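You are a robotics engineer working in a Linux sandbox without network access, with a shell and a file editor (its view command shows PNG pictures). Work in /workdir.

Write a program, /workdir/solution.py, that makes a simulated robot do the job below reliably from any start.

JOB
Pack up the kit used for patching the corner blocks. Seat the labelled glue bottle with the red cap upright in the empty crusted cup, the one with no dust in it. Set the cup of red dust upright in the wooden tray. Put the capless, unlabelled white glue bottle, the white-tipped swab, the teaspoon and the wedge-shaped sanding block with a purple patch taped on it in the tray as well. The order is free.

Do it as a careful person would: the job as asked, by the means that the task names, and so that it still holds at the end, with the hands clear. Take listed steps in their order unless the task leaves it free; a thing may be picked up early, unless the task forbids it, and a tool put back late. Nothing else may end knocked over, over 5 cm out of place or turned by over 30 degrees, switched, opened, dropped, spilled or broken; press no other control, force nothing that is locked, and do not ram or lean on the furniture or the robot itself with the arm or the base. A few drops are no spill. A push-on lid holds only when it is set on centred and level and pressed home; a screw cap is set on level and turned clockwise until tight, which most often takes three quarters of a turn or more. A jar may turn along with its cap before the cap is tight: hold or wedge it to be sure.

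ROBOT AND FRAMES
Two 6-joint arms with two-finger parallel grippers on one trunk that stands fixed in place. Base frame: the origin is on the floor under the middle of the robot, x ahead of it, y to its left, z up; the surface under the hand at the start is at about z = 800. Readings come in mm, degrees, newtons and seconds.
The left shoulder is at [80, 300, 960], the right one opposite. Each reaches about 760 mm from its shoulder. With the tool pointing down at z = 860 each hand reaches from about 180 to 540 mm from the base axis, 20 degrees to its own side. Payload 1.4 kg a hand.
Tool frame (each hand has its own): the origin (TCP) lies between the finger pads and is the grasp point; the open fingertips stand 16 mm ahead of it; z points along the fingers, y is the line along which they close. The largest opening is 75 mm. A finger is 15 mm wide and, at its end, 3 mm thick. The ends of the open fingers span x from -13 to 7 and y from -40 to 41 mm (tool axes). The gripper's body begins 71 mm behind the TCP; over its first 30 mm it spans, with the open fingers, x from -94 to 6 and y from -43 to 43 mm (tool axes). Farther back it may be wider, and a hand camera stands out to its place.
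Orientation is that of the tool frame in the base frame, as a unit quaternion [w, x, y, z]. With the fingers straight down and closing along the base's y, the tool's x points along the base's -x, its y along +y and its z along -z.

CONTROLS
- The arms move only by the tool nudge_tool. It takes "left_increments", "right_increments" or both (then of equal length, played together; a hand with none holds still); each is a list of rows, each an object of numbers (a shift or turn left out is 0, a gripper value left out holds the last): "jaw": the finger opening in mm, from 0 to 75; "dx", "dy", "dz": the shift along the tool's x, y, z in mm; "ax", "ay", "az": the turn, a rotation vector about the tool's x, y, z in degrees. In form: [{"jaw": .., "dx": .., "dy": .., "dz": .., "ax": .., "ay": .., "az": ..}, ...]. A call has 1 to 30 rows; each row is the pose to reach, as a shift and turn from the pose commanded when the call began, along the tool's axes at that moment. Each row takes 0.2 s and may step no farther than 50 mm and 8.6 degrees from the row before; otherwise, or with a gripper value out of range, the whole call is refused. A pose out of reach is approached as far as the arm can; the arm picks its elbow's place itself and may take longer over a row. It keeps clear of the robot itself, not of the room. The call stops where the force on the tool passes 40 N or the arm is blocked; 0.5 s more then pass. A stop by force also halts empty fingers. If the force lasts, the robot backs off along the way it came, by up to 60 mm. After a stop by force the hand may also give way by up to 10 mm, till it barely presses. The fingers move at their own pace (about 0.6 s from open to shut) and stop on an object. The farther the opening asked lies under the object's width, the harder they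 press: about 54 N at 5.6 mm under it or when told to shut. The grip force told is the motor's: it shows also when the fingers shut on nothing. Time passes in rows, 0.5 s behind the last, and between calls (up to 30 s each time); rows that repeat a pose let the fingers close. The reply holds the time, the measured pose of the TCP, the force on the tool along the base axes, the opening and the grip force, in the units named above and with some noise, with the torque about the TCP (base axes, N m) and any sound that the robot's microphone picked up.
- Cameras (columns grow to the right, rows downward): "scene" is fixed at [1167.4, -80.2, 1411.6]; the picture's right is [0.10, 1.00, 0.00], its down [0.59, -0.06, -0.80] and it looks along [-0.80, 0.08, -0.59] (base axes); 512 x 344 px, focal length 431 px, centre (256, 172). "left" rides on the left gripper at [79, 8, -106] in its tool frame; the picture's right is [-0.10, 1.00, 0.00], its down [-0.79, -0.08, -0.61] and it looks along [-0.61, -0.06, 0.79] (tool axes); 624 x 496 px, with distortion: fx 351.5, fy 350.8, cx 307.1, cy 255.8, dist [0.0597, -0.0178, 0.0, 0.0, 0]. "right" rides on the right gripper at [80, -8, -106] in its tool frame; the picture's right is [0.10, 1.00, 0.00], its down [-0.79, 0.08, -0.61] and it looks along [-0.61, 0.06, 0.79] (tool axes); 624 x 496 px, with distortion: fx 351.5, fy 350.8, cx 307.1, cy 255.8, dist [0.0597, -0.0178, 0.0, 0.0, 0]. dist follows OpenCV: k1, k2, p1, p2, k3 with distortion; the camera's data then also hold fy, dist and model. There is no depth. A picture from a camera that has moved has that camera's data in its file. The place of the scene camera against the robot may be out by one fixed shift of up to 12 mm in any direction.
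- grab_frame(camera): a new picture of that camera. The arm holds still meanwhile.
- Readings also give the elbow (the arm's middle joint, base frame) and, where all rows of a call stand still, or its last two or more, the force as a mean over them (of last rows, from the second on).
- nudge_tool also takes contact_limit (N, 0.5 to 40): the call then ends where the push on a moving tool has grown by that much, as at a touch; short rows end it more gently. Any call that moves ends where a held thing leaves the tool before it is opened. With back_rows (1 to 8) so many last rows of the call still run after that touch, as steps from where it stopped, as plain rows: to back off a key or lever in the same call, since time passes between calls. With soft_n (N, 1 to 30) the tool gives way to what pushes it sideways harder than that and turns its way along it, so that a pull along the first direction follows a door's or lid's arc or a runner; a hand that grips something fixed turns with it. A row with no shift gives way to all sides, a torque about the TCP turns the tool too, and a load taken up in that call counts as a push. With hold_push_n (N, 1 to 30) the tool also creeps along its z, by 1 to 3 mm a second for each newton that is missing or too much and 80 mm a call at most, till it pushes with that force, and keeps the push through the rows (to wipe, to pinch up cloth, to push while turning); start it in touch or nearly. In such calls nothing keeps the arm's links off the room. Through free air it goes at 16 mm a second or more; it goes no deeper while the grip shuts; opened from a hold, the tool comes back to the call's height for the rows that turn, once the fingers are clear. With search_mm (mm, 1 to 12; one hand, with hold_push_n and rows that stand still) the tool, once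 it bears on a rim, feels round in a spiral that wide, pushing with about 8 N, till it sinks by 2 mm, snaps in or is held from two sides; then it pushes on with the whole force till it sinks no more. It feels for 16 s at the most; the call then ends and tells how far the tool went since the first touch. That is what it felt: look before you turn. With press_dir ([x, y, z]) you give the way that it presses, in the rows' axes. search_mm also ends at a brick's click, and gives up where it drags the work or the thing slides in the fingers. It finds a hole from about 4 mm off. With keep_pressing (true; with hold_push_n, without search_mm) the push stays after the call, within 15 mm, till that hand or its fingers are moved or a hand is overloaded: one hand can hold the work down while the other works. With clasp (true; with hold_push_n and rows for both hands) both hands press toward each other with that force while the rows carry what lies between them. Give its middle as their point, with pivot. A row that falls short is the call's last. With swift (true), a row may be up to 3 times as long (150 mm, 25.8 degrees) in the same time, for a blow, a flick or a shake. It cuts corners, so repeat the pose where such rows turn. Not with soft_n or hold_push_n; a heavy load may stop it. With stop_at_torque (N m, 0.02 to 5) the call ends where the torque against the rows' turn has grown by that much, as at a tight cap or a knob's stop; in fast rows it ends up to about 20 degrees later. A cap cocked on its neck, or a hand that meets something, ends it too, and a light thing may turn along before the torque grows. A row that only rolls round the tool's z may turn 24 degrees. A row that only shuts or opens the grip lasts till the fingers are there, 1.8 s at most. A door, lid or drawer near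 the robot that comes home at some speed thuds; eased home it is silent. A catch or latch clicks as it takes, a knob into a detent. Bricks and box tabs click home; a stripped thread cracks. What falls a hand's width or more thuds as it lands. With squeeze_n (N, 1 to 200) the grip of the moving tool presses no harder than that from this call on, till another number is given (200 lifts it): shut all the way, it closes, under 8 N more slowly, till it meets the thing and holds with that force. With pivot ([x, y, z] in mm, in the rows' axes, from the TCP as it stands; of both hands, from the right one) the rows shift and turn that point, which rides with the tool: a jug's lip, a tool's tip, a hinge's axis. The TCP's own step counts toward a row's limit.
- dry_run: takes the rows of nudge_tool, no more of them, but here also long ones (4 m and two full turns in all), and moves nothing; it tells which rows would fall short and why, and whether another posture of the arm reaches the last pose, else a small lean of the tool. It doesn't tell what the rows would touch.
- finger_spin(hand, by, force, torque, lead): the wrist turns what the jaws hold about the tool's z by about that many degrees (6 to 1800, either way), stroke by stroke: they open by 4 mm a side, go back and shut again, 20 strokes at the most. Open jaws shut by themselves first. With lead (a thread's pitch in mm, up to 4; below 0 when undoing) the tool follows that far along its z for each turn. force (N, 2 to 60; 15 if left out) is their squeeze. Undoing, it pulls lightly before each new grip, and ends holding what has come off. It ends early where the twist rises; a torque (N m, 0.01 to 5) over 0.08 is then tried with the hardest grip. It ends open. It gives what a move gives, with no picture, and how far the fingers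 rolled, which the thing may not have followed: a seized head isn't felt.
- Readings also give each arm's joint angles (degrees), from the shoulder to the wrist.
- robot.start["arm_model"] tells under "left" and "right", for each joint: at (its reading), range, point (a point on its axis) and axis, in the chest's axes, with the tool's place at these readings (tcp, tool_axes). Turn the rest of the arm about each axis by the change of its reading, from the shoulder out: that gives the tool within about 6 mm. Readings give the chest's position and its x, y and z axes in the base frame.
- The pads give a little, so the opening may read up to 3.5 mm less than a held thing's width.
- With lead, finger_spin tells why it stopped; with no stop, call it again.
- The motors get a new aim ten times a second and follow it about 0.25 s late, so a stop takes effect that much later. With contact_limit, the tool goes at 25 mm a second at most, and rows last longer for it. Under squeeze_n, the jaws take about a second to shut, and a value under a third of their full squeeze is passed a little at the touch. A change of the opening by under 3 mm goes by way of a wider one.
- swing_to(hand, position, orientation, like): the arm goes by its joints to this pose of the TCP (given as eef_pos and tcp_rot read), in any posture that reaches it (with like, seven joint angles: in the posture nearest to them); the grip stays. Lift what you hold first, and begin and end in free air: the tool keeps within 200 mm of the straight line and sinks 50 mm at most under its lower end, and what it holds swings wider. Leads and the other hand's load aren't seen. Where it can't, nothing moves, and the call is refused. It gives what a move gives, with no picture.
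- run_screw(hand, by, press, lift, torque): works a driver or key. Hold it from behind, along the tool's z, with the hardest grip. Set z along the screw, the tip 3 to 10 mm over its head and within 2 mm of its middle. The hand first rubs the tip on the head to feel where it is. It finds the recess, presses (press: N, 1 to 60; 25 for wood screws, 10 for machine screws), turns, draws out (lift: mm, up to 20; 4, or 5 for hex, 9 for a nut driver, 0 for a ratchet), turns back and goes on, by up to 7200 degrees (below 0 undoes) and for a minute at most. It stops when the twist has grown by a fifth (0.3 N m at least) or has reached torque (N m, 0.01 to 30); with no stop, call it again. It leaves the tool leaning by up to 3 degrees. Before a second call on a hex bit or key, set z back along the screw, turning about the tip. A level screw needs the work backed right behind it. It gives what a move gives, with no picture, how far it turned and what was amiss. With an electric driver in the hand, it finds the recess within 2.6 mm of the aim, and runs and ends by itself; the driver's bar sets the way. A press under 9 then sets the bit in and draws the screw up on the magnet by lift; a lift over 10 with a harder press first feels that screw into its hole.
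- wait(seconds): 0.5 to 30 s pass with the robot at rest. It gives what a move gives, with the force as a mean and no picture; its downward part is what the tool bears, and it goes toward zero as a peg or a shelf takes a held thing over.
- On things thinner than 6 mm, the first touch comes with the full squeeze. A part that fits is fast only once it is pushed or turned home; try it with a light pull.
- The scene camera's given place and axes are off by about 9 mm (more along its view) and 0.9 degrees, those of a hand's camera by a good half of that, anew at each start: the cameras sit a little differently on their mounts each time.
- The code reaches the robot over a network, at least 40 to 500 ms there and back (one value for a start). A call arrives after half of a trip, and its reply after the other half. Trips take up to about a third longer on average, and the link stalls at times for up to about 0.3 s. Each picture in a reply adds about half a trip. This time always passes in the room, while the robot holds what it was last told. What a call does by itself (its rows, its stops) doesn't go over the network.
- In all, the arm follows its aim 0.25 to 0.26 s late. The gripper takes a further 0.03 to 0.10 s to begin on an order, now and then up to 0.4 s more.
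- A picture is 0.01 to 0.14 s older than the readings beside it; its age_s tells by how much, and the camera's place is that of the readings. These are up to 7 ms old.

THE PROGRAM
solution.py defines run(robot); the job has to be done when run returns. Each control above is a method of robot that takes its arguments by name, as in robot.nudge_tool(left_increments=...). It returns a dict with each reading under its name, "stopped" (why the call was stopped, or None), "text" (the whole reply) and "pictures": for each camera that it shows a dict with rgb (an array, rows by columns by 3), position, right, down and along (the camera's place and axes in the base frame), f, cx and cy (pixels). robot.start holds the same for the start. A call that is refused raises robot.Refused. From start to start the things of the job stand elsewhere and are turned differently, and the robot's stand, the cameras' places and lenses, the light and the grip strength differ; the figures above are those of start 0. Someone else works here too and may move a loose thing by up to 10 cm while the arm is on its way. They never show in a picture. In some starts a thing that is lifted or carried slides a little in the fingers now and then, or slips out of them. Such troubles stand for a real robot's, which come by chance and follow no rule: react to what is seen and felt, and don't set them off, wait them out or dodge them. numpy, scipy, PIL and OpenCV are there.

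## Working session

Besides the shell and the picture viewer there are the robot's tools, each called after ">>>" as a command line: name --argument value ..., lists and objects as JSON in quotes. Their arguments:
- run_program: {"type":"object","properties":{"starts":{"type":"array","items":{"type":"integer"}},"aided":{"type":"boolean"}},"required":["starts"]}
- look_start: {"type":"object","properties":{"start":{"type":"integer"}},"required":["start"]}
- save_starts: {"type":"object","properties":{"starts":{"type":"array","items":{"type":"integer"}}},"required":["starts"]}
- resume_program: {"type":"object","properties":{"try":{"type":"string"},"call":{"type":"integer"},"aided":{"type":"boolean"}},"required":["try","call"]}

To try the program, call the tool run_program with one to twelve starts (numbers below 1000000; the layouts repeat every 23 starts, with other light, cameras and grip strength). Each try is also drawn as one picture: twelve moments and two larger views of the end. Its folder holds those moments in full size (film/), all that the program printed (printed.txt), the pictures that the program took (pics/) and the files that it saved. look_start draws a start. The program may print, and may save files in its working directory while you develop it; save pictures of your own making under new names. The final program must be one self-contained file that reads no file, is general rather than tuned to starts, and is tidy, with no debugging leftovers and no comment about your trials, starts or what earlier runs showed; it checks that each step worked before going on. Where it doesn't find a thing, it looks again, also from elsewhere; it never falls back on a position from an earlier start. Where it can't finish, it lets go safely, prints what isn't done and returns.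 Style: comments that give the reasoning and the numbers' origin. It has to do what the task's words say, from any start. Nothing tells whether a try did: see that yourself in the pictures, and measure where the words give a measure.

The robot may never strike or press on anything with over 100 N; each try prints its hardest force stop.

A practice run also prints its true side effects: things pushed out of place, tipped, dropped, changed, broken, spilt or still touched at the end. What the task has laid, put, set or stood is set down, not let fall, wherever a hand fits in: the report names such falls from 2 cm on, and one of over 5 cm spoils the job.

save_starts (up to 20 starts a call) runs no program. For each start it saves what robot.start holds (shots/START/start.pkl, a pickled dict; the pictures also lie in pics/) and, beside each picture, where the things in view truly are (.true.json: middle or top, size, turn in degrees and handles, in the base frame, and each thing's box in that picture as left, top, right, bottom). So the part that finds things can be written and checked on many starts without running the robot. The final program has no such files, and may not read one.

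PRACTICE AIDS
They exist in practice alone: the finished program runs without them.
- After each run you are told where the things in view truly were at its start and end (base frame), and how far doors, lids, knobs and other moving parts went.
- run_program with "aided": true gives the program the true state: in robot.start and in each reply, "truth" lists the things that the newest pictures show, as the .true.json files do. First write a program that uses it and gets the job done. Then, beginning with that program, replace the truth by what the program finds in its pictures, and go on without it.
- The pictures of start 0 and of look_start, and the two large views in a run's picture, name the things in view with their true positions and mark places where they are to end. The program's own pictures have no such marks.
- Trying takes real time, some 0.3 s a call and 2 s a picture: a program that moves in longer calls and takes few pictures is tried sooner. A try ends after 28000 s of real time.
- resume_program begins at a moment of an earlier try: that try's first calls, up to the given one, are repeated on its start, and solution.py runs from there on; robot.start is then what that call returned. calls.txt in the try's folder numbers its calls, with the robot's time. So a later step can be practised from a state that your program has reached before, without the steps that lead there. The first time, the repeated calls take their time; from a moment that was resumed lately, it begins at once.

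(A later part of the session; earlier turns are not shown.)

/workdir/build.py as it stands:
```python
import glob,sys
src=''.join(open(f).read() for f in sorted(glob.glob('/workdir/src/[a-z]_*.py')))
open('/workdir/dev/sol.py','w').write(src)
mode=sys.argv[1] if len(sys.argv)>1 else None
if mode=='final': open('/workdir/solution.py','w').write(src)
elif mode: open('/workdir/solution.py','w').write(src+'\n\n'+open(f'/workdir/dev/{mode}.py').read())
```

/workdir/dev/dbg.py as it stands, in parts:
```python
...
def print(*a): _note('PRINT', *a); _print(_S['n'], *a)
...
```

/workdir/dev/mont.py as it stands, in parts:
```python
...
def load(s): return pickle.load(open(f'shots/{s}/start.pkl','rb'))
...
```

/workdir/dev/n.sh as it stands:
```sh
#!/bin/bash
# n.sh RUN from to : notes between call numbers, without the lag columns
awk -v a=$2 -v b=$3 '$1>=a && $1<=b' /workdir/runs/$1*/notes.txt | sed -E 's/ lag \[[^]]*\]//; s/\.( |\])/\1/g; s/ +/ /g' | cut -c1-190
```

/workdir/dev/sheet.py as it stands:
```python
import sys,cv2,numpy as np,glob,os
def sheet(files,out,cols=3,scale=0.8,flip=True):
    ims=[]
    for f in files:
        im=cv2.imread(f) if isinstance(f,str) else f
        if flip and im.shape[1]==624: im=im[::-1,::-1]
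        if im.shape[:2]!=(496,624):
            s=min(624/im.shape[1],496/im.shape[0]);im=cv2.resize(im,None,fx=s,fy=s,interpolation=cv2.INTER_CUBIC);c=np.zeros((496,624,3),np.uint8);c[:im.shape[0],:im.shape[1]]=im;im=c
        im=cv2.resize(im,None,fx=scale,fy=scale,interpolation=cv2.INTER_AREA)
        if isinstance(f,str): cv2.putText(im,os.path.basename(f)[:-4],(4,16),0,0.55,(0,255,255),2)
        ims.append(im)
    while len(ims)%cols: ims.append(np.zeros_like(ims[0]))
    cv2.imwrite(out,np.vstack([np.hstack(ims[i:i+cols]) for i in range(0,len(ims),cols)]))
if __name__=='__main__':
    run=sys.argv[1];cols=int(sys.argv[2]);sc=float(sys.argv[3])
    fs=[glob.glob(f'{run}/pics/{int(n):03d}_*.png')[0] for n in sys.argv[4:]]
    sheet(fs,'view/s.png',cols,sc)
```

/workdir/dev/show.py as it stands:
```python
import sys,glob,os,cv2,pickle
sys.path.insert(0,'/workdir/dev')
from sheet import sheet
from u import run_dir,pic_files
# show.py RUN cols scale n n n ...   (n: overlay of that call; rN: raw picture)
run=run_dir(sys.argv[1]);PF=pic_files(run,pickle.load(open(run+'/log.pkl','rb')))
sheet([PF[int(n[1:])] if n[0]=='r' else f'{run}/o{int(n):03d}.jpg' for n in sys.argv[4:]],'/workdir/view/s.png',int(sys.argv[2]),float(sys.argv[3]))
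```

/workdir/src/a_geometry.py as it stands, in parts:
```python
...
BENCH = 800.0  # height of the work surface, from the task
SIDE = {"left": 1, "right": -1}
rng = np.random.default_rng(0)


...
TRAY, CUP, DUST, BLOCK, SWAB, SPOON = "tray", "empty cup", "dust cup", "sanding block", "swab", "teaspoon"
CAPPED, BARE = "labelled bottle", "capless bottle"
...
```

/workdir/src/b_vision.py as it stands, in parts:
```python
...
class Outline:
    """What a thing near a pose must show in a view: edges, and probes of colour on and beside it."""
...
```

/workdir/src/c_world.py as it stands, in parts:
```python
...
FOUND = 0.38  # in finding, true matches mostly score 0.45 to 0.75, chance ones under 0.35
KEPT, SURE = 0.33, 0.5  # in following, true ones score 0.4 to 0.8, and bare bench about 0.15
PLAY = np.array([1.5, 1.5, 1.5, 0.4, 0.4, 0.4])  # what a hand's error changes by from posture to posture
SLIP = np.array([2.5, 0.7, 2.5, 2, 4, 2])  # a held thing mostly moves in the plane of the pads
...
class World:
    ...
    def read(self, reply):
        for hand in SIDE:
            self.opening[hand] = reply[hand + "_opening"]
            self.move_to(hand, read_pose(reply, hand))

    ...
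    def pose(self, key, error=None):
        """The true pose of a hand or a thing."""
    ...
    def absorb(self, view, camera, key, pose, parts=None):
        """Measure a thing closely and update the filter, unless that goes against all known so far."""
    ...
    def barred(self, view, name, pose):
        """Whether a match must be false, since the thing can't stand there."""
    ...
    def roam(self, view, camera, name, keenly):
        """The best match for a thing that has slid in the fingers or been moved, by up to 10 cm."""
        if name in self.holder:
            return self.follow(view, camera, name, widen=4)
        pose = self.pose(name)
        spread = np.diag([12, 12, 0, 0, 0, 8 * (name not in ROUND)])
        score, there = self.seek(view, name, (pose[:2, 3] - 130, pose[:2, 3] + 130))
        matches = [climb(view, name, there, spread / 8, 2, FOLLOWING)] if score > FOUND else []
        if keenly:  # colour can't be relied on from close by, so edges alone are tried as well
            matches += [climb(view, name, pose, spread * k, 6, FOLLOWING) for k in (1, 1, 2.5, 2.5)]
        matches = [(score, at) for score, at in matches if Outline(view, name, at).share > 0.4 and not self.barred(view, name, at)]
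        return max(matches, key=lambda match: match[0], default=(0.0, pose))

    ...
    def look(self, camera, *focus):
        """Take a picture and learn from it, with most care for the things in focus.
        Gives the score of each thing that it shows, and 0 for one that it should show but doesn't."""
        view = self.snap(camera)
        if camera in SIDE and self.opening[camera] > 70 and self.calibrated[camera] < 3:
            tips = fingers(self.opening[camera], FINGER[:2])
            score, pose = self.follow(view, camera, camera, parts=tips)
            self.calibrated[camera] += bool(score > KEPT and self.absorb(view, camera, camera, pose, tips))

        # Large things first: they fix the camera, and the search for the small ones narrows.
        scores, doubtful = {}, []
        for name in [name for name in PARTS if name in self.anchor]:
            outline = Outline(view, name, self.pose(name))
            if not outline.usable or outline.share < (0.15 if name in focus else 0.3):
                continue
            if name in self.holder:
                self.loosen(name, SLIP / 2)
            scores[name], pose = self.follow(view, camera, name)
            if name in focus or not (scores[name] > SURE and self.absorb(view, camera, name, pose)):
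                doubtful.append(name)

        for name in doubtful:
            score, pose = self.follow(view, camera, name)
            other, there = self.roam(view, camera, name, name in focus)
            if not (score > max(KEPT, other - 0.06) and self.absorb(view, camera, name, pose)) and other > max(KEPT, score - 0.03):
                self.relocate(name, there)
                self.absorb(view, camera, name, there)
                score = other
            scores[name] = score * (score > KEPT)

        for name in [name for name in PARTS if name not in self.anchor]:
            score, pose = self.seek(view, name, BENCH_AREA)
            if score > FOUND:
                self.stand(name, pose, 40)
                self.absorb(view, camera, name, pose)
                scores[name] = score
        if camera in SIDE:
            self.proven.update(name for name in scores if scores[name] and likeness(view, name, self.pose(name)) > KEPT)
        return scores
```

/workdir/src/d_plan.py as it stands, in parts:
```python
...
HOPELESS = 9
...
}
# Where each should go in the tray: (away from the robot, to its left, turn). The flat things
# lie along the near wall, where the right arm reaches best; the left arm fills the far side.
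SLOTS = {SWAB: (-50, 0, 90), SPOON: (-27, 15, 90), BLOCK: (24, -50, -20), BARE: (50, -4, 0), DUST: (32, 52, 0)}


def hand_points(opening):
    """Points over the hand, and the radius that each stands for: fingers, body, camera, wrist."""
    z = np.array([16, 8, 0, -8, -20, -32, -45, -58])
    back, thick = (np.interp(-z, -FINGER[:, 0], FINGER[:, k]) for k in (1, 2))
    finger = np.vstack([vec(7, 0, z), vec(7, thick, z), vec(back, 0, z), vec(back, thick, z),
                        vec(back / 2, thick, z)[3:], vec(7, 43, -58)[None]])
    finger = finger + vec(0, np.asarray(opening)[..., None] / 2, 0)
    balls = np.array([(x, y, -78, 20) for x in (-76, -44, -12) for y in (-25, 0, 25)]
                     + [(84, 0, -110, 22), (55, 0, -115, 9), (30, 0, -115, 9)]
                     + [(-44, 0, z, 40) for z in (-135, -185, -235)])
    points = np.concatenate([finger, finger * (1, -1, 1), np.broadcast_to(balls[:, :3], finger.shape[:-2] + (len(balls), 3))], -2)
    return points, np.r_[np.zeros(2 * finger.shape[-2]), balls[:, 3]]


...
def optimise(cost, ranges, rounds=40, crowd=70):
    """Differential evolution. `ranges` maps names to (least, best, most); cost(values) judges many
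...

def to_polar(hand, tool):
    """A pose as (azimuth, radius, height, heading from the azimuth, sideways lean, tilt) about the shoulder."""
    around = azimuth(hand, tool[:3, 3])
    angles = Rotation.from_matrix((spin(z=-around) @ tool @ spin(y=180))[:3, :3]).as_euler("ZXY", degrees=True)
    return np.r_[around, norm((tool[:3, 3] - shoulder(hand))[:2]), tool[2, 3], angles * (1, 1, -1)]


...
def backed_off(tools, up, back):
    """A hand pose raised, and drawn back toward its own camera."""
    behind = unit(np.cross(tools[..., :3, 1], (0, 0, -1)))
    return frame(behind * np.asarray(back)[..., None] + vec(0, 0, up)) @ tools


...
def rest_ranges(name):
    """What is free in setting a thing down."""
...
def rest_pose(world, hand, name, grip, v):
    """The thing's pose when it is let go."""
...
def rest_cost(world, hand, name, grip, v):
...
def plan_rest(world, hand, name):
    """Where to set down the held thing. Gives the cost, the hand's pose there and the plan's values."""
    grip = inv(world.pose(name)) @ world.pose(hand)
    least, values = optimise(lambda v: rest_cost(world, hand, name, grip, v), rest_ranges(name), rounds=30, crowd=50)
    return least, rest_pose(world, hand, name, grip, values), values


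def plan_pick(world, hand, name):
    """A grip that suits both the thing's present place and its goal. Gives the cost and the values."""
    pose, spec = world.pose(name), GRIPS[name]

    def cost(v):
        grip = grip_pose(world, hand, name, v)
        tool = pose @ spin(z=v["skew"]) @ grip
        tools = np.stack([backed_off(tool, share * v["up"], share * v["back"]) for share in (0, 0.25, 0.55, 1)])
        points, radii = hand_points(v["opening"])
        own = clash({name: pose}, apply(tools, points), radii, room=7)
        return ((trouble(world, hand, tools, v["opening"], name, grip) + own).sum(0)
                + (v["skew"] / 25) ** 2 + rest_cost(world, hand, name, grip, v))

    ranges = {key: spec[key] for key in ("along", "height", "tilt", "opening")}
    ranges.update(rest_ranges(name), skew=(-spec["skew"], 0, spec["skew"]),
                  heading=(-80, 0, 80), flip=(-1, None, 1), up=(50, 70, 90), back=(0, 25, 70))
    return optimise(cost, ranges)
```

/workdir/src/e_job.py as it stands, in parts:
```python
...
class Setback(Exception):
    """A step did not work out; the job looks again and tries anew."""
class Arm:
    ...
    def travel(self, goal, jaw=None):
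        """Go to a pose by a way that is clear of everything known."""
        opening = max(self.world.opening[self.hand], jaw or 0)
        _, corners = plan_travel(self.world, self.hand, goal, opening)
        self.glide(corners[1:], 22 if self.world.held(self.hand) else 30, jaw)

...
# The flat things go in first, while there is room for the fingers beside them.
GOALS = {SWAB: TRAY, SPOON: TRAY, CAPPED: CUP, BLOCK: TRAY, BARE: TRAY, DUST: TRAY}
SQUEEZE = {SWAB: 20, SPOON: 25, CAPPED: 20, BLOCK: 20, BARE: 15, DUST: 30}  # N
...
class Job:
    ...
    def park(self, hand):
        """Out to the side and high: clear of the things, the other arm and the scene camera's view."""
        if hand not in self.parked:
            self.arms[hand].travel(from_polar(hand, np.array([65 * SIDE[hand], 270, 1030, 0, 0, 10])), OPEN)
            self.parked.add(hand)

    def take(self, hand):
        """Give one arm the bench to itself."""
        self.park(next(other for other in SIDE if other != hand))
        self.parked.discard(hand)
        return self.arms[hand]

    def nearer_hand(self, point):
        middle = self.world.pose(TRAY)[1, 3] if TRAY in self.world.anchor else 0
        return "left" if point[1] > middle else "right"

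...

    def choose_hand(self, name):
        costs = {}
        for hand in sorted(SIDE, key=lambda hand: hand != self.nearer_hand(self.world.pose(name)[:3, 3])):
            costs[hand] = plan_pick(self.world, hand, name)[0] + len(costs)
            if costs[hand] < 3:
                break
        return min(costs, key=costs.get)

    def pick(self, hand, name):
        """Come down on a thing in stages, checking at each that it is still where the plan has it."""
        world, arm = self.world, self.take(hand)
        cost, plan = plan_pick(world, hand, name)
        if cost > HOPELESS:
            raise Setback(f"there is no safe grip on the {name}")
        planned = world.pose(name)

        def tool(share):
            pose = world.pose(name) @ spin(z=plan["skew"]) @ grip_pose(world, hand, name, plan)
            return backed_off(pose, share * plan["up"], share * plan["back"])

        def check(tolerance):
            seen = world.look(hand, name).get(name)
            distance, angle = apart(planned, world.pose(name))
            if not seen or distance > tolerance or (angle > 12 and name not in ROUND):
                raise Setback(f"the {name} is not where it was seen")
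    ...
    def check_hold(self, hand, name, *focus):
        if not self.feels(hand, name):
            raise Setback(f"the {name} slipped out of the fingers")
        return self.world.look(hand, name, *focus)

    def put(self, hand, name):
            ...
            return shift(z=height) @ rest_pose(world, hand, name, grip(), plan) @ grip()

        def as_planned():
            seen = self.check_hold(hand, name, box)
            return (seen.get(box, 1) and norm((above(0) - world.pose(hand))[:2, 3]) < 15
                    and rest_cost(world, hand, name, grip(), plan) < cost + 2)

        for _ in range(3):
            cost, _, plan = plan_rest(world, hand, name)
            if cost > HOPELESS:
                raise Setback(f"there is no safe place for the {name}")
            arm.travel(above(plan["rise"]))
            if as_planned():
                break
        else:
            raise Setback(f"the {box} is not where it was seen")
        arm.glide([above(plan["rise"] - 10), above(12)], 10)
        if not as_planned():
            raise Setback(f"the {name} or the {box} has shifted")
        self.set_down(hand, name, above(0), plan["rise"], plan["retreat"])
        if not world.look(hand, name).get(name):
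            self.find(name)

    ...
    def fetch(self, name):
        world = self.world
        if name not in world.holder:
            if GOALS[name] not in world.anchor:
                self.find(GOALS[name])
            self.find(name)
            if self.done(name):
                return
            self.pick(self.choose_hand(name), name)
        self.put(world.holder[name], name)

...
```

```bash
cd /workdir && python3 - <<'E'
p='src/d_plan.py';s=open(p).read()
i=s.index('# Where each should go in the tray');j=s.index('def hand_points')
s=s[:i]+'''# Where each should go in the tray: (away from the robot, to its left, turn). The flat things
# lie along the near wall, where the right arm reaches best. The cup, which is held highest,
# takes the corner farthest from the left arm, and the block and the bottle fill up from there.
SLOTS = {SWAB: (-52, 0, 90), SPOON: (-29, 12, 90), DUST: (33, -52, 0), BLOCK: (10, 38, 90), BARE: (52, 62, 0)}


'''+s[j:]
s=s.replace('''    return optimise(cost, ranges)
''','''    return persist(cost, ranges)
''')
s=s.replace('''optimise(lambda v: rest_cost(world, hand, name, grip, v), rest_ranges(name), rounds=30, crowd=50)
    return least, rest_pose(world, hand, name, grip, values), values''','''persist(lambda v: rest_cost(world, hand, name, grip, v), rest_ranges(name))''')
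s=s.replace('''    """Where to set down the held thing. Gives the cost, the hand's pose there and the plan's values."""''','''    """Where to set down the held thing. Gives the cost and the plan's values."""''')
s=s.replace("    least, values = persist(lambda v: rest_cost","    return persist(lambda v: rest_cost")
s=s.replace('''def to_polar(''','''def persist(cost, ranges):
    """Optimise, and begin anew up to twice if the best plan is a poor one."""
    plans = [optimise(cost, ranges)]
    while len(plans) < 3 and min(least for least, _ in plans) > 1.5:
        plans.append(optimise(cost, ranges))
    return min(plans, key=lambda plan: plan[0])


def to_polar(''')
open(p,'w').write(s)

p='src/c_world.py';s=open(p).read()
s=s.replace('''KEPT, SURE = 0.33, 0.5  # in following, true ones score 0.4 to 0.8, and bare bench about 0.15
''','''PROVEN = 0.33  # the same, for a thing whose place another picture gave
# In following, bare bench scores about 0.15, and a true match at least a tenth more than this:
KEPT = {TRAY: 0.48, CUP: 0.4, DUST: 0.4, CAPPED: 0.33, BARE: 0.31, BLOCK: 0.37, SWAB: 0.48, SPOON: 0.42}
''')
s=s.replace("bool(score > KEPT and self.absorb(view, camera, camera, pose, tips))","bool(score > PROVEN and self.absorb(view, camera, camera, pose, tips))")
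s=s.replace("scores[name] > SURE and","scores[name] > KEPT[name] + 0.12 and")
s=s.replace('''            if not (score > max(KEPT, other - 0.06) and self.absorb(view, camera, name, pose)) and other > max(KEPT, score - 0.03):
''','''            stays = score > max(KEPT[name], other - 0.06) and self.absorb(view, camera, name, pose)
            if not stays and other > max(KEPT[name], score - 0.03):
''')
s=s.replace("score * (score > KEPT)","score * (score > KEPT[name])").replace("self.pose(name)) > KEPT)","self.pose(name)) > PROVEN)")
s=s.replace('''        matches = [(score, at) for score, at in matches if Outline(view, name, at).share > 0.4 and not self.barred(view, name, at)]
''','''        enough = min(0.4, 0.7 * Outline(view, name, pose).share)
        matches = [(score, at) for score, at in matches
                   if Outline(view, name, at).share > enough and not self.barred(view, name, at)]
''')
open(p,'w').write(s)

p='src/e_job.py';s=open(p).read()
s=s.replace("CAPPED: CUP, BLOCK: TRAY, BARE: TRAY, DUST: TRAY}","CAPPED: CUP, DUST: TRAY, BLOCK: TRAY, BARE: TRAY}")
i=s.index('    def choose_hand(');j=s.index('        planned = world.pose(name)\n\n        def tool')
s=s[:i]+'''    def choose_grip(self, name):
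        """The nearer hand takes a thing, unless the other has a clearly better grip on it."""
        hand = self.nearer_hand(self.world.pose(name)[:3, 3])
        cost, plan = plan_pick(self.world, hand, name)
        if cost > 4:
            other_cost, other_plan = plan_pick(self.world, OTHER[hand], name)
            if other_cost < cost - 2:
                hand, cost, plan = OTHER[hand], other_cost, other_plan
        if cost > HOPELESS:
            raise Setback(f"there is no safe grip on the {name}")
        return hand, plan

    def pick(self, name):
        """Come down on a thing in stages, checking at each that it is still where the plan has it."""
        hand, plan = self.choose_grip(name)
        world, arm = self.world, self.take(hand)
'''+s[j:]
s=s.replace("self.pick(self.choose_hand(name), name)","self.pick(name)")
s=s.replace("self.park(next(other for other in SIDE if other != hand))","self.park(OTHER[hand])")
s=s.replace("cost, _, plan = plan_rest","cost, plan = plan_rest")
s=s.replace('''            if as_planned():
                break
        else:''','''            if as_planned():
                break
            arm.travel(backed_off(world.pose(hand), 50, 60))  # more of the goal shows from farther off
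            self.check_hold(hand, name, box)
            world.look("scene", box)
        else:''')
open(p,'w').write(s)
p='src/a_geometry.py';s=open(p).read()
s=s.replace('''SIDE = {"left": 1, "right": -1}
''','''SIDE = {"left": 1, "right": -1}
OTHER = {"left": "right", "right": "left"}
''');open(p,'w').write(s)
E
python3 build.py dbg; time python3 dev/t_plan.py WSLDKB
```

```text
 0 D  3.2/ 0.2 t62 ( 31,-44, 23) | K  2.6/ 1.9 t32 ( 20, 46,  1) | B  2.0/ 1.8 t36 ( 55, 62, 24) | 
 2 D  3.2/ 1.1 t52 ( 38,-43, 18) | K  1.3/ 0.1 t46 ( 20, 42, 10) | B  1.6/ 1.3 t36 ( 54, 58, 26) | 
15 D  3.5/ 0.9 t60 ( 37,-43, 49) | K  0.5/ 0.2 t39 ( 17, 40, 11) | B  1.5/ 1.1 t42 ( 52, 61, 40) | 
18 D  5.0/ 1.2 t63 ( 35,-42, 22) | K  0.6/ 0.3 t41 ( 20, 42,  9) | B  2.2/ 1.8 t40 ( 53, 49, 22) | 
WSLDKB [0.19 0.2  0.07 1.38 0.47 1.2 ] [0.6  0.56 0.21 4.99 2.64 2.2 ]
real	1m8.272s
user	2m8.840s
sys	0m2.072s
```

>>> run_program --starts '[0,2,5,9,18,22]' --aided true

```text
start 0: the program ran to its end; ended at 828 s after 258 calls; force stops 0; side effects: dust spoon on the floor; picture: runs/009_start0/film.png
truly, at the start (base frame, mm): labelled thin-glue bottle middle [603.0, -251.0, 852.0], turned 167.0 degrees; taped sanding block middle [599.0, 236.0, 818.0], turned 110.0 degrees; wooden tray top [520.0, 20.0, 808.0], turned -92.0 degrees; red dust cup middle [752.0, 88.0, 832.0], turned -97.0 degrees; bare thin-glue bottle middle [502.0, 193.0, 852.0], turned -34.0 degrees; teaspoon middle [471.0, -130.0, 807.0], turned 7.0 degrees; glue swab middle [484.0, -178.0, 804.0], turned -1.0 degrees; nozzle cap middle [603.0, -251.0, 895.0], turned 167.0 degrees; wooden tray middle [520.0, 20.0, 825.0], turned -90.0 degrees; bottle cup middle [690.0, -80.0, 831.0],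 turned -90.0 degrees; corner block middle [838.0, 256.0, 819.0], turned -142.0 degrees
truly, at the end (base frame, mm): labelled thin-glue bottle middle [688.0, -82.0, 856.0], turned -179.0 degrees; bottle cup top [690.0, -82.0, 803.0], turned -90.0 degrees; taped sanding block middle [521.0, 63.0, 826.0], turned 85.0 degrees; wooden tray top [520.0, 20.0, 808.0], turned -92.0 degrees; red dust cup middle [540.0, -35.0, 840.0], turned -65.0 degrees; bare thin-glue bottle middle [554.0, 73.0, 860.0], turned -21.0 degrees; glue swab middle [471.0, 20.0, 812.0], turned 96.0 degrees
truly, parts that move: sander lever turns from 0 (shut) to 9 (open) degrees: -0 at the start, -0 to -0 on the way, -0 at the end; sander pad turns from 0 (shut) to 360 (open) degrees: 0 at the start, 0 to 0 on the way, 0 at the end
39 Setback: the right arm was stopped: stopped in row 10 (right hand): the held thing left the tool; the commanded pose is now the measured one.
88 Setback: the teaspoon was not found.
128 Setback: the teaspoon was not found.
168 Setback: the teaspoon was not found.
258 Not done: the teaspoon is not in the tray.

start 2: the program ran to its end; ended at 386 s after 152 calls; force stops 0; side effects: none; picture: runs/009_start2/film.png
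truly, at the start (base frame, mm): labelled thin-glue bottle middle [589.0, -285.0, 852.0], turned 139.0 degrees; bottle cup top [690.0, -82.0, 803.0], turned -90.0 degrees; taped sanding block middle [708.0, 164.0, 818.0], turned -165.0 degrees; wooden tray top [520.0, 20.0, 808.0], turned -92.0 degrees; red dust cup middle [697.0, 46.0, 832.0], turned -44.0 degrees; bare thin-glue bottle middle [585.0, 259.0, 852.0], turned -126.0 degrees; teaspoon middle [456.0, -331.0, 807.0], turned -180.0 degrees; glue swab middle [545.0, -191.0, 804.0], turned -21.0 degrees; nozzle cap middle [589.0, -285.0, 895.0], turned 139.0 degrees; wooden tray middle [520.0, 20.0, 825.0], turned -90.0 degrees; bottle cup middle [690.0, -80.0, 831.0], turned -90.0 degrees
truly, at the end (base frame, mm): labelled thin-glue bottle middle [688.0, -82.0, 856.0], turned 157.0 degrees; bottle cup top [690.0, -82.0, 803.0], turned -90.0 degrees; taped sanding block middle [537.0, 55.0, 826.0], turned 111.0 degrees; wooden tray top [523.0, 22.0, 808.0], turned -92.0 degrees; red dust cup middle [553.0, -35.0, 840.0], turned -81.0 degrees; bare thin-glue bottle middle [565.0, 101.0, 860.0], turned -145.0 degrees; teaspoon middle [500.0, 36.0, 815.0], turned -87.0 degrees; glue swab middle [474.0, 24.0, 812.0], turned 96.0 degrees
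truly, parts that move: sander lever turns from 0 (shut) to 9 (open) degrees: -0 at the start, -0 to -0 on the way, -0 at the end; sander pad turns from 0 (shut) to 360 (open) degrees: 0 at the start, 0 to 0 on the way, 0 at the end
129 Setback: the capless bottle or the tray has shifted.
134 Setback: the capless bottle or the tray has shifted.
139 Setback: the capless bottle or the tray has shifted.

start 5: the program ran to its end; ended at 402 s after 146 calls; force stops 0; side effects: none; picture: runs/009_start5/film.png
truly, at the start (base frame, mm): labelled thin-glue bottle middle [507.0, -297.0, 852.0], turned 2.0 degrees; taped sanding block middle [457.0, 312.0, 818.0], turned 14.0 degrees; wooden tray top [420.0, 20.0, 808.0], turned -92.0 degrees; red dust cup middle [613.0, 122.0, 832.0], turned 41.0 degrees; bare thin-glue bottle middle [344.0, 253.0, 852.0], turned 40.0 degrees; teaspoon middle [387.0, -347.0, 807.0], turned 5.0 degrees; glue swab middle [389.0, -194.0, 804.0], turned -78.0 degrees; wooden tray middle [420.0, 20.0, 825.0], turned -90.0 degrees; nozzle cap middle [507.0, -297.0, 895.0], turned 2.0 degrees; corner block middle [738.0, 256.0, 819.0], turned -142.0 degrees; corner block middle [762.0, 289.0, 819.0], turned 171.0 degrees; sander hose middle [698.0, -581.0, 821.0]; corner block middle [735.0, 137.0, 822.0], turned 75.0 degrees; corner block middle [767.0, 177.0, 826.0], turned 127.0 degrees; corner block middle [798.0, 255.0, 822.0], turned -102.0 degrees; bottle cup middle [590.0, -80.0, 831.0], turned -90.0 degrees
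truly, at the end (base frame, mm): labelled thin-glue bottle middle [588.0, -80.0, 856.0], turned 26.0 degrees; bottle cup top [590.0, -82.0, 803.0], turned -90.0 degrees; taped sanding block middle [433.0, 59.0, 826.0], turned -73.0 degrees; wooden tray top [420.0, 20.0, 808.0], turned -92.0 degrees; red dust cup middle [453.0, -34.0, 840.0], turned 47.0 degrees; bare thin-glue bottle middle [462.0, 76.0, 860.0], turned 47.0 degrees; teaspoon middle [390.0, 26.0, 815.0], turned 95.0 degrees; glue swab middle [365.0, 18.0, 812.0], turned -84.0 degrees
truly, parts that move: sander lever turns from 0 (shut) to 9 (open) degrees: -0 at the start, -0 to -0 on the way, -0 at the end; sander pad turns from 0 (shut) to 360 (open) degrees: 0 at the start, 0 to 0 on the way, 0 at the end
48 Setback: the teaspoon or the tray has shifted.

start 9: the program ran to its end; ended at 343 s after 136 calls; force stops 0; side effects: none; picture: runs/009_start9/film.png
truly, at the start (base frame, mm): labelled thin-glue bottle middle [532.0, -307.0, 852.0], turned -15.0 degrees; taped sanding block middle [596.0, 300.0, 818.0], turned -165.0 degrees; wooden tray top [420.0, 20.0, 808.0], turned -92.0 degrees; red dust cup middle [613.0, 210.0, 832.0], turned 75.0 degrees; bare thin-glue bottle middle [411.0, 207.0, 852.0], turned -17.0 degrees; teaspoon middle [350.0, -278.0, 807.0], turned 51.0 degrees; glue swab middle [433.0, -292.0, 804.0], turned -82.0 degrees; wooden tray middle [420.0, 20.0, 825.0], turned -90.0 degrees; nozzle cap middle [532.0, -307.0, 895.0], turned -15.0 degrees; corner block middle [738.0, 256.0, 819.0], turned -142.0 degrees; corner block middle [762.0, 289.0, 819.0], turned 171.0 degrees; corner block middle [735.0, 137.0, 822.0], turned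 75.0 degrees; sander hose middle [698.0, -581.0, 821.0]; corner block middle [767.0, 177.0, 826.0], turned 127.0 degrees; corner block middle [798.0, 255.0, 822.0], turned -102.0 degrees; bottle cup middle [590.0, -80.0, 831.0], turned -90.0 degrees
truly, at the end (base frame, mm): labelled thin-glue bottle middle [589.0, -82.0, 856.0], turned 14.0 degrees; bottle cup top [590.0, -82.0, 803.0], turned -90.0 degrees; taped sanding block middle [442.0, 54.0, 826.0], turned 117.0 degrees; wooden tray top [420.0, 20.0, 808.0], turned -92.0 degrees; red dust cup middle [454.0, -35.0, 840.0], turned 92.0 degrees; bare thin-glue bottle middle [464.0, 84.0, 860.0], turned 16.0 degrees; teaspoon middle [394.0, 28.0, 815.0], turned 93.0 degrees; glue swab middle [367.0, 18.0, 812.0], turned 94.0 degrees
truly, parts that move: sander lever turns from 0 (shut) to 9 (open) degrees: -0 at the start, -0 to -0 on the way, -0 at the end; sander pad turns from 0 (shut) to 360 (open) degrees: 0 at the start, 0 to 0 on the way, 0 at the end

start 18: the program ran to its end; ended at 382 s after 143 calls; force stops 0; side effects: none; picture: runs/009_start18/film.png
truly, at the start (base frame, mm): labelled thin-glue bottle middle [605.0, -203.0, 852.0], turned 132.0 degrees; bottle cup top [690.0, -132.0, 803.0], turned -90.0 degrees; taped sanding block middle [663.0, 156.0, 818.0], turned -44.0 degrees; wooden tray top [520.0, -30.0, 808.0], turned -92.0 degrees; red dust cup middle [715.0, -16.0, 832.0], turned 132.0 degrees; bare thin-glue bottle middle [443.0, 193.0, 852.0], turned -163.0 degrees; teaspoon middle [452.0, -405.0, 807.0], turned 145.0 degrees; glue swab middle [483.0, -199.0, 804.0], turned 166.0 degrees; nozzle cap middle [605.0, -203.0, 895.0],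 turned 132.0 degrees; wooden tray middle [520.0, -30.0, 825.0], turned -90.0 degrees; bottle cup middle [690.0, -130.0, 831.0], turned -90.0 degrees
truly, at the end (base frame, mm): labelled thin-glue bottle middle [691.0, -123.0, 856.0], turned 138.0 degrees; bottle cup top [690.0, -132.0, 803.0], turned -90.0 degrees; taped sanding block middle [538.0, 4.0, 826.0], turned -71.0 degrees; wooden tray top [520.0, -30.0, 808.0], turned -92.0 degrees; red dust cup middle [553.0, -81.0, 840.0], turned 149.0 degrees; bare thin-glue bottle middle [569.0, 33.0, 860.0], turned -142.0 degrees; teaspoon middle [498.0, -17.0, 815.0], turned -86.0 degrees; glue swab middle [473.0, -31.0, 812.0], turned -83.0 degrees
truly, parts that move: sander lever turns from 0 (shut) to 9 (open) degrees: -0 at the start, -0 to -0 on the way, -0 at the end; sander pad turns from 0 (shut) to 360 (open) degrees: 0 at the start, 0 to 0 on the way, 0 at the end

start 22: the program ran to its end; ended at 358 s after 142 calls; force stops 0; side effects: none; picture: runs/009_start22/film.png
truly, at the start (base frame, mm): labelled thin-glue bottle middle [512.0, -149.0, 852.0], turned -130.0 degrees; bottle cup top [640.0, -82.0, 803.0], turned -90.0 degrees; taped sanding block middle [633.0, 232.0, 818.0], turned -166.0 degrees; wooden tray top [470.0, 20.0, 808.0], turned -92.0 degrees; red dust cup middle [638.0, 52.0, 832.0], turned -71.0 degrees; bare thin-glue bottle middle [476.0, 257.0, 852.0], turned 40.0 degrees; teaspoon middle [480.0, -330.0, 807.0], turned 124.0 degrees; glue swab middle [484.0, -218.0, 804.0], turned 19.0 degrees; nozzle cap middle [512.0, -149.0, 895.0], turned -130.0 degrees; wooden tray middle [470.0, 20.0, 825.0], turned -90.0 degrees; bottle cup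 middle [640.0, -80.0, 831.0], turned -90.0 degrees; corner block middle [785.0, 137.0, 822.0], turned 75.0 degrees
truly, at the end (base frame, mm): labelled thin-glue bottle middle [643.0, -80.0, 856.0], turned -143.0 degrees; bottle cup top [640.0, -82.0, 803.0], turned -90.0 degrees; taped sanding block middle [486.0, 56.0, 826.0], turned 113.0 degrees; wooden tray top [470.0, 20.0, 808.0], turned -92.0 degrees; red dust cup middle [507.0, -33.0, 840.0], turned -60.0 degrees; bare thin-glue bottle middle [513.0, 78.0, 860.0], turned 36.0 degrees; teaspoon middle [448.0, 32.0, 815.0], turned -87.0 degrees; glue swab middle [420.0, 18.0, 812.0], turned 96.0 degrees
truly, parts that move: sander lever turns from 0 (shut) to 9 (open) degrees: -0 at the start, -0 to -0 on the way, -0 at the end; sander pad turns from 0 (shut) to 360 (open) degrees: 0 at the start, 0 to 0 on the way, 0 at the end
```

```bash
cd /workdir; dev/n.sh 009_start0 26 46; echo; dev/n.sh 009_start2 121 152; echo; dev/n.sh 009_start5 40 54; python3 - <<'E'
import pickle
log=pickle.load(open('/workdir/runs/009_start0/log.pkl','rb'))
for i in (38,39,40): print(i,log[i][0],[l for l in log[i][2]['text'].split('\n') if not l.startswith(('left','chest'))])
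E
```

```text
 26 look r corr 1.5 0.2 T0.67/7 B0.56/10 W0.71/6
 27 glide r [ 374 -173 990] err [-0.9 -0.8 -1.4] Fz -3.3 op 74.9
 28 look r corr 1.8 0.4 T0.76/8 C0.68/7 D0.62/10 L0.66/3 B0.51/11 W0.64/6 S0.68/6
 28 PICK r teaspoon 0.3 along=4 height=2 tilt=23 opening=34 roll=-11 pitch=-0 turn=47 over=-1 rise=67 retreat=13 u=-21 v=9 skew=0 heading=4 flip=-1 up=70 back=22
 29 glide r [ 454 -136 889] err [-0.3 -1.1 -2.7] Fz -0.1 op 74.9
 30 look r corr 2.3 0.1 T0.68/8 C0.59/8 L0.58/3 S0.67/6
 31 grip 34 -> 34.6 0.1
 32 glide r [ 468 -135 844] err [-1.5 -0.4 -2.1] Fz 1.8 op 34.6
 33 look r corr 1.3 0.1 T0.68/8 L0.67/3 S0.61/6
 34 glide r [ 476 -134 819] err [ 0.8 0.2 -0.5] Fz 0.7 op 34.6
 35 look r corr 0.6 0.0 T0.69/8 L0.57/3 S0.62/6
 36 grip 0 -> 4.9 28.1
 37 glide r [ 454 -136 889] err [ 0 -0.7 -1.2] Fz -1.8 op 4.9
 38 look r corr 0.3 0.2 T0.71/8 D0.53/10 L0.63/3 S*0.66/8(dz-1 tilt 1 vs 1)
 38 REST r teaspoon 0.2 roll=-11 pitch=-0 turn=34 over=-1 rise=68 retreat=16 u=-22 v=11
 39 !! stopped in row 10 (right hand): the held thing left the tool; the commanded pose is now the measured one heard: thud / stopped in row 10 (right hand): the held thing left the tool; th
 39 PRINT Setback: the right arm was stopped: stopped in row 10 (right hand): the held thing left the tool; the commanded pose is now the measured one.
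 39 stand teaspoon [ 468 -101 800]
 40 grip 11 -> 10.8 0.2
 41 glide r [ 451 -109 970] err [0.2 0 0.7] Fz -1.2 op 10.8
 42 glide r [ 369 -149 990] err [-1.4 0.4 2.4] Fz 1.1 op 74.5
 43 look r corr 1.4 0.4 T0.75/9 C0.74/8 D0.61/11 L0.66/3 W0.66/7 S0.00/841
 44 glide r [ 406 -192 990] err [-1 -0.3 -1 ] Fz -2.9 op 74.5
 45 look r corr 1.5 0.2 T0.79/9 C0.66/8 D0.71/10 L0.65/3 B0.52/11 K0.63/12 W0.57/7 S0.00/841
 46 glide r [358 -93 990] err [-1.4 0.2 0.3] Fz -0.9 op 74.5

121 glide l [582 247 845] err [-1.1 -0.2 -0.2] Fz 1.2 op 60.6
122 look l corr 1.1 0.1 C0.59 L0.60/15 B0.41/12
123 grip 0 -> 32.1 13.8
124 glide l [579 248 923] err [-1.5 1.5 -5 ] Fz -1.9 op 32.1
125 look l corr 0.2 0.1 C0.66 L0.60/15 B*0.44/13(dz-2 tilt 2 vs 1)
125 REST l capless bottle 0.3 roll=-0 pitch=-1 turn=40 over=0 rise=69 retreat=15 u=52 v=60
126 glide l [564 69 923] err [-1.3 1.1 -4.4] Fz -2.9 op 32.1
127 look l corr 1.0 0.3 T0.70/11 C0.61/14 B*0.39/14(dz-3 tilt 4 vs 1)
128 glide l [565 70 867] err [-0.8 0 2.4] Fz 1.4 op 32.1
129 look l corr 1.3 0.2 T0.71/11 C0.61/14 B*0.35/14(dz-3 tilt 5 vs 4) K0.67/11
129 PRINT Setback: the capless bottle or the tray has shifted.
130 glide l [546 64 938] err [-0.8 0.5 -3.9] Fz -2.9 op 32.1
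130 REST l capless bottle 0.6 roll=-1 pitch=-2 turn=25 over=1 rise=61 retreat=23 u=53 v=59
131 glide l [567 70 917] err [-1.2 -0.4 -1.6] Fz -3.6 op 32.1
132 look l corr 1.5 0.4 T0.70/11 C0.62/14 D0.59/10 L0.62/15 B*0.44/13(dz-4 tilt 2 vs 8) K0.78/11
133 glide l [567 70 868] err [-1.6 -0.1 0.9] Fz 0.1 op 32.1
134 look l corr 1.3 0.2 T0.68/11 C0.57/14 D0.63/10 L0.57/15 B*0.40/14(dz-4 tilt 4 vs 9) K0.69/11
134 PRINT Setback: the capless bottle or the tray has shifted.
135 glide l [546 70 937] err [-1.3 0.3 -3.3] Fz -3.0 op 32.1
135 REST l capless bottle 1.3 roll=-1 pitch=-4 turn=10 over=-1 rise=73 retreat=24 u=53 v=59
136 glide l [568 71 929] err [-2.5 -0 0.1] Fz -3.4 op 32.1
137 look l corr 0.4 0.3 T0.73/11 C0.64/14 D0.64/10 L0.67/15 B*0.48/13(dz-4 tilt 5 vs 9) K0.79/10
138 glide l [569 71 868] err [-2.8 0.8 -4.5] Fz -0.3 op 32.1
139 look l corr 0.9 0.2 T0.70/11 D0.70/10 B*0.43/13(dz-3 tilt 4 vs 11) K0.64/10
139 PRINT Setback: the capless bottle or the tray has shifted.
140 glide l [547 76 933] err [-0.8 0 -4.9] Fz -1.6 op 32.1
140 REST l capless bottle 3.3 roll=-2 pitch=-3 turn=-17 over=1 rise=45 retreat=0 u=51 v=71
141 glide l [569 83 901] err [-1.9 1 0.2] Fz -2.9 op 32.1
142 look l corr 1.0 0.3 T0.69/11 D0.50/10 B*0.52/10(dz-4 tilt 3 vs 13) K0.80/9 S0.63/9
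143 glide l [569 83 867] err [-2.4 -0 -0.5] Fz 0.5 op 32.0
144 look l corr 0.4 0.2 T0.72/11 D0.69/10 B*0.45/11(dz-3 tilt 4 vs 12) K0.76/9 S0.65/9
145 glide l [570 82 853] err [-1 -0.1 1.7] Fz 1.7 op 32.0
146 grip 44 -> 44.0 0.2
146 stand capless bottle [568 81 808]
147 glide l [568 82 900] err [-0.2 -0.2 0.7] Fz -2.3 op 44.0
148 grip 75 -> 75.0 0.0
149 look l corr 1.0 0.2 C0.64/15 D0.49/11 L0.68/16 B0.66/11 K0.81/11 S0.60/10
151 glide l [ 174 545 1030] err [-0.3 -1.8 1.6] Fz 2.6 op 75.0
152 look s corr 2.6 0.2 T0.74 C0.69 D0.80/11 L0.71/16 B0.76/12 K0.67/11 W0.63/10 S0.48/11
152 cpu 134 clock 386.0
121 look l corr 1.6 0.9 T0.72/13 C0.64 D0.55/14 B0.59/9 K0.76/13 W0.57/13 S0.58/14
121 PICK l capless bottle 0.6 along=0 height=42 tilt=34 opening=59 roll=0 pitch=-2 turn=30 over=-0 rise=74 retreat=17 u=51 v=60 skew=0 heading=33 flip=-1 up=68 back=31
122 glide l [452 250 909] err [-1.6 0.8 -3.2] Fz -1.2 op 75.1
123 look l corr 1.3 0.2 B0.50/9
124 grip 59 -> 59.0 0.1
125 glide l [470 260 865] err [-1.4 0.6 -1.8] Fz 1.6 op 59.0
126 look l corr 2.0 0.1 B0.44/9
127 glide l [479 266 841] err [-2.1 -1 -2 ] Fz 1.9 op 59.0
128 look l corr 1.5 0.1 B0.36/9
129 grip 0 -> 32.2 13.0
130 glide l [452 251 909] err [-0.3 -0.4 -3.2] Fz -2.6 op 32.2
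131 look l corr 0.1 0.0 B*0.41/9(dz-2 tilt 6 vs 0)
131 REST l capless bottle 0.3 roll=0 pitch=-0 turn=48 over=-0 rise=69 retreat=16 u=51 v=61
132 glide l [523 89 919] err [ 0.7 0.3 -1.8] Fz -2.8 op 32.2
133 look l corr 2.0 0.6 T0.69/13 C0.58/17 D0.66/15 B*0.42/12(dz-4 tilt 2 vs 6) K0.74/12
134 glide l [523 90 863] err [-0.9 -0.5 -1.9] Fz 2.0 op 32.2
135 look l corr 1.1 0.3 T0.70/13 C0.54/17 D0.63/15 B*0.35/10(dz-4 tilt 4 vs 8) K0.61/12
136 glide l [525 90 848] err [-1.8 -1 -0.1] Fz 4.5 op 32.2
137 grip 44 -> 44.3 0.0
137 stand capless bottle [527 91 808]
138 glide l [508 83 917] err [-1.2 -0.2 -3.3] Fz -2.3 op 44.3
139 grip 75 -> 75.1 0.0
140 look l corr 2.2 0.3 C0.57/18 D0.64/15 B0.51/11 K0.64/14
141 glide l [ 174 545 1030] err [-1.6 -3.9 -0.3] Fz 3.2 op 75.1
142 look s corr 2.9 0.2 T0.68 C0.68 D0.73/15 L0.53/17 B0.68/12 K0.65/14 W0.00/13 S0.62/15
142 cpu 126 clock 357.7

 40 glide r [ 394 -352 819] err [-1.9 0.2 -1.7] Fz 1.4 op 35.9
 41 look r corr 1.3 0.2 S0.55/6
 42 grip 0 -> 5.1 28.9
 43 glide r [ 370 -354 888] err [-0.4 -0.1 -0.7] Fz -3.7 op 5.1
 44 look r corr 0.1 0.0 S*0.75/10(dz-2 tilt 2 vs 7)
 44 REST r teaspoon 0.0 roll=-1 pitch=-0 turn=31 over=-0 rise=70 retreat=15 u=-27 v=12
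 45 glide r [398 24 898] err [-0.7 -0.2 -2.5] Fz -1.7 op 5.1
 46 look r corr 1.5 0.4 T0.66/8 W0.77/9 S*0.72/8(dz-2 tilt 3 vs 8)
 47 glide r [398 24 841] err [-0.4 -0.6 -0.9] Fz 1.7 op 5.1
 48 RELOCATE teaspoon
 48 look r corr 0.7 0.1 T0.57/8 W0.81/9 S*0.84/9(dz-8 tilt 10 vs 9)
 48 PRINT Setback: the teaspoon or the tray has shifted.
 49 glide r [398 3 909] err [-1.1 -1.1 -3.5] Fz -2.2 op 5.1
 49 REST r teaspoon 0.0 roll=-6 pitch=-0 turn=47 over=-0 rise=69 retreat=16 u=-28 v=12
 50 glide r [396 24 903] err [-1 -1.2 -1.2] Fz -3.2 op 5.1
 51 look r corr 0.4 0.1 T0.63/8 W0.79/9 S*0.76/11(dz-7 tilt 7 vs 17)
 52 glide r [396 24 846] err [-1 0.1 -1.9] Fz 1.2 op 5.1
 53 look r corr 1.8 0.1 T0.57/8 W0.77/9 S*0.71/10(dz-8 tilt 6 vs 14)
 54 glide r [396 23 831] err [-0.3 0.6 -0.7] Fz 2.3 op 5.1
38 grab_frame ['taken']
39 nudge_tool ['clock: 120.1', 'right_eef_pos: [463.8, -96.7, 910.5]', 'right_tcp_rot: [0.185, -0.269, 0.945, 0.011]', 'right_force: [3.6, 2.5, 0.6]', 'right_ft_torque: [0.0, 0.02, 0.03]', 'right_opening: 0.0', 'right_grip_force: 41.2', 'right_joint angles: [28.3, 31.2, 0.0, 80.7, 47.0, 93.2, -4.1]', 'right_elbow: [198.0, -226.1, 1186.1]', "right joints allow a turn about the tool's z of: [120.0, -110.0]", 'heard: thud', 'stopped in row 10 (right hand): the held thing left the tool; the commanded pose is now the measured one']
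40 nudge_tool ['clock: 121.4', 'right_eef_pos: [462.9, -96.8, 910.3]', 'right_tcp_rot: [0.183, -0.268, 0.946, 0.011]', 'right_force: [-1.3, -0.9, -1.2]', 'right_mean force: [-2.09, -0.94, -1.11]', 'right_ft_torque: [0.01, 0.0, 0.0]', 'right_opening: 10.8', 'right_grip_force: 0.2', 'right_joint angles: [28.4, 31.3, 0.0, 80.6, 47.3, 93.2, -3.9]', 'right_elbow: [198.1, -225.0, 1186.0]', "right joints allow a turn about the tool's z of: [120.0, -110.0]"]
```

```bash
cd /workdir && python3 - <<'E'
import pickle,numpy as np
log=pickle.load(open('/workdir/runs/009_start0/log.pkl','rb'))
for i in (35,38,43,45):
    print(i,[ {k:v for k,v in t.items() if k in('centre','tilt','yaw','size')} for t in log[i][2]['truth'] if 'spoon' in t['name']])
print([{k:round(v,1) for k,v in r.items()} for r in log[39][1]['right_increments'][:14:2]],len(log[39][1]['right_increments']))
print(log[37][2]['clock'],log[39][2]['clock'])
E
ls runs/009_start0/film; python3 dev/show.py 009_start0 3 0.8 35 38 43; cp view/s.png view/s1.png; python3 dev/show.py 009_start2 3 0.8 125 127 129 132 134 149
```

```text
35 [{'centre': [471.0, -130.0, 807.0], 'size': [140.0, 29.0, 14.0], 'yaw': 7.0, 'tilt': 0}]
38 [{'centre': [445.0, -135.0, 876.0], 'size': [140.0, 29.0, 14.0], 'yaw': 6.0, 'tilt': 1}]
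43 [{'centre': [334.0, -327.0, 8.0], 'size': [140.0, 29.0, 14.0], 'yaw': -41.0, 'tilt': 176}]
45 [{'centre': [334.0, -327.0, 8.0], 'size': [140.0, 29.0, 14.0], 'yaw': -41.0, 'tilt': 176}]
[{'dx': -3.4, 'dy': 4.4, 'dz': -6.1, 'ax': -1.0, 'ay': 0.7, 'az': -3.0}, {'dx': -12.0, 'dy': 11.7, 'dz': -15.9, 'ax': -2.2, 'ay': 1.6, 'az': -8.1}, {'dx': -16.4, 'dy': 21.0, 'dz': -13.7, 'ax': -3.8, 'ay': 1.4, 'az': -13.9}, {'dx': -21.4, 'dy': 32.1, 'dz': -11.3, 'ax': -5.7, 'ay': 1.1, 'az': -20.6}, {'dx': -26.8, 'dy': 45.2, 'dz': -8.6, 'ax': -7.9, 'ay': 0.6, 'az': -28.3}, {'dx': -32.4, 'dy': 60.0, 'dz': -5.8, 'ax': -10.4, 'ay': -0.1, 'az': -36.8}, {'dx': -37.7, 'dy': 75.8, 'dz': -3.1, 'ax': -13.0, 'ay': -1.0, 'az': -45.7}] 25
114.8 120.1
00_0s.png
01_32s.png
02_74s.png
03_101s.png
04_140s.png
05_171s.png
06_262s.png
07_335s.png
08_423s.png
09_535s.png
10_763s.png
11_828s.png
```

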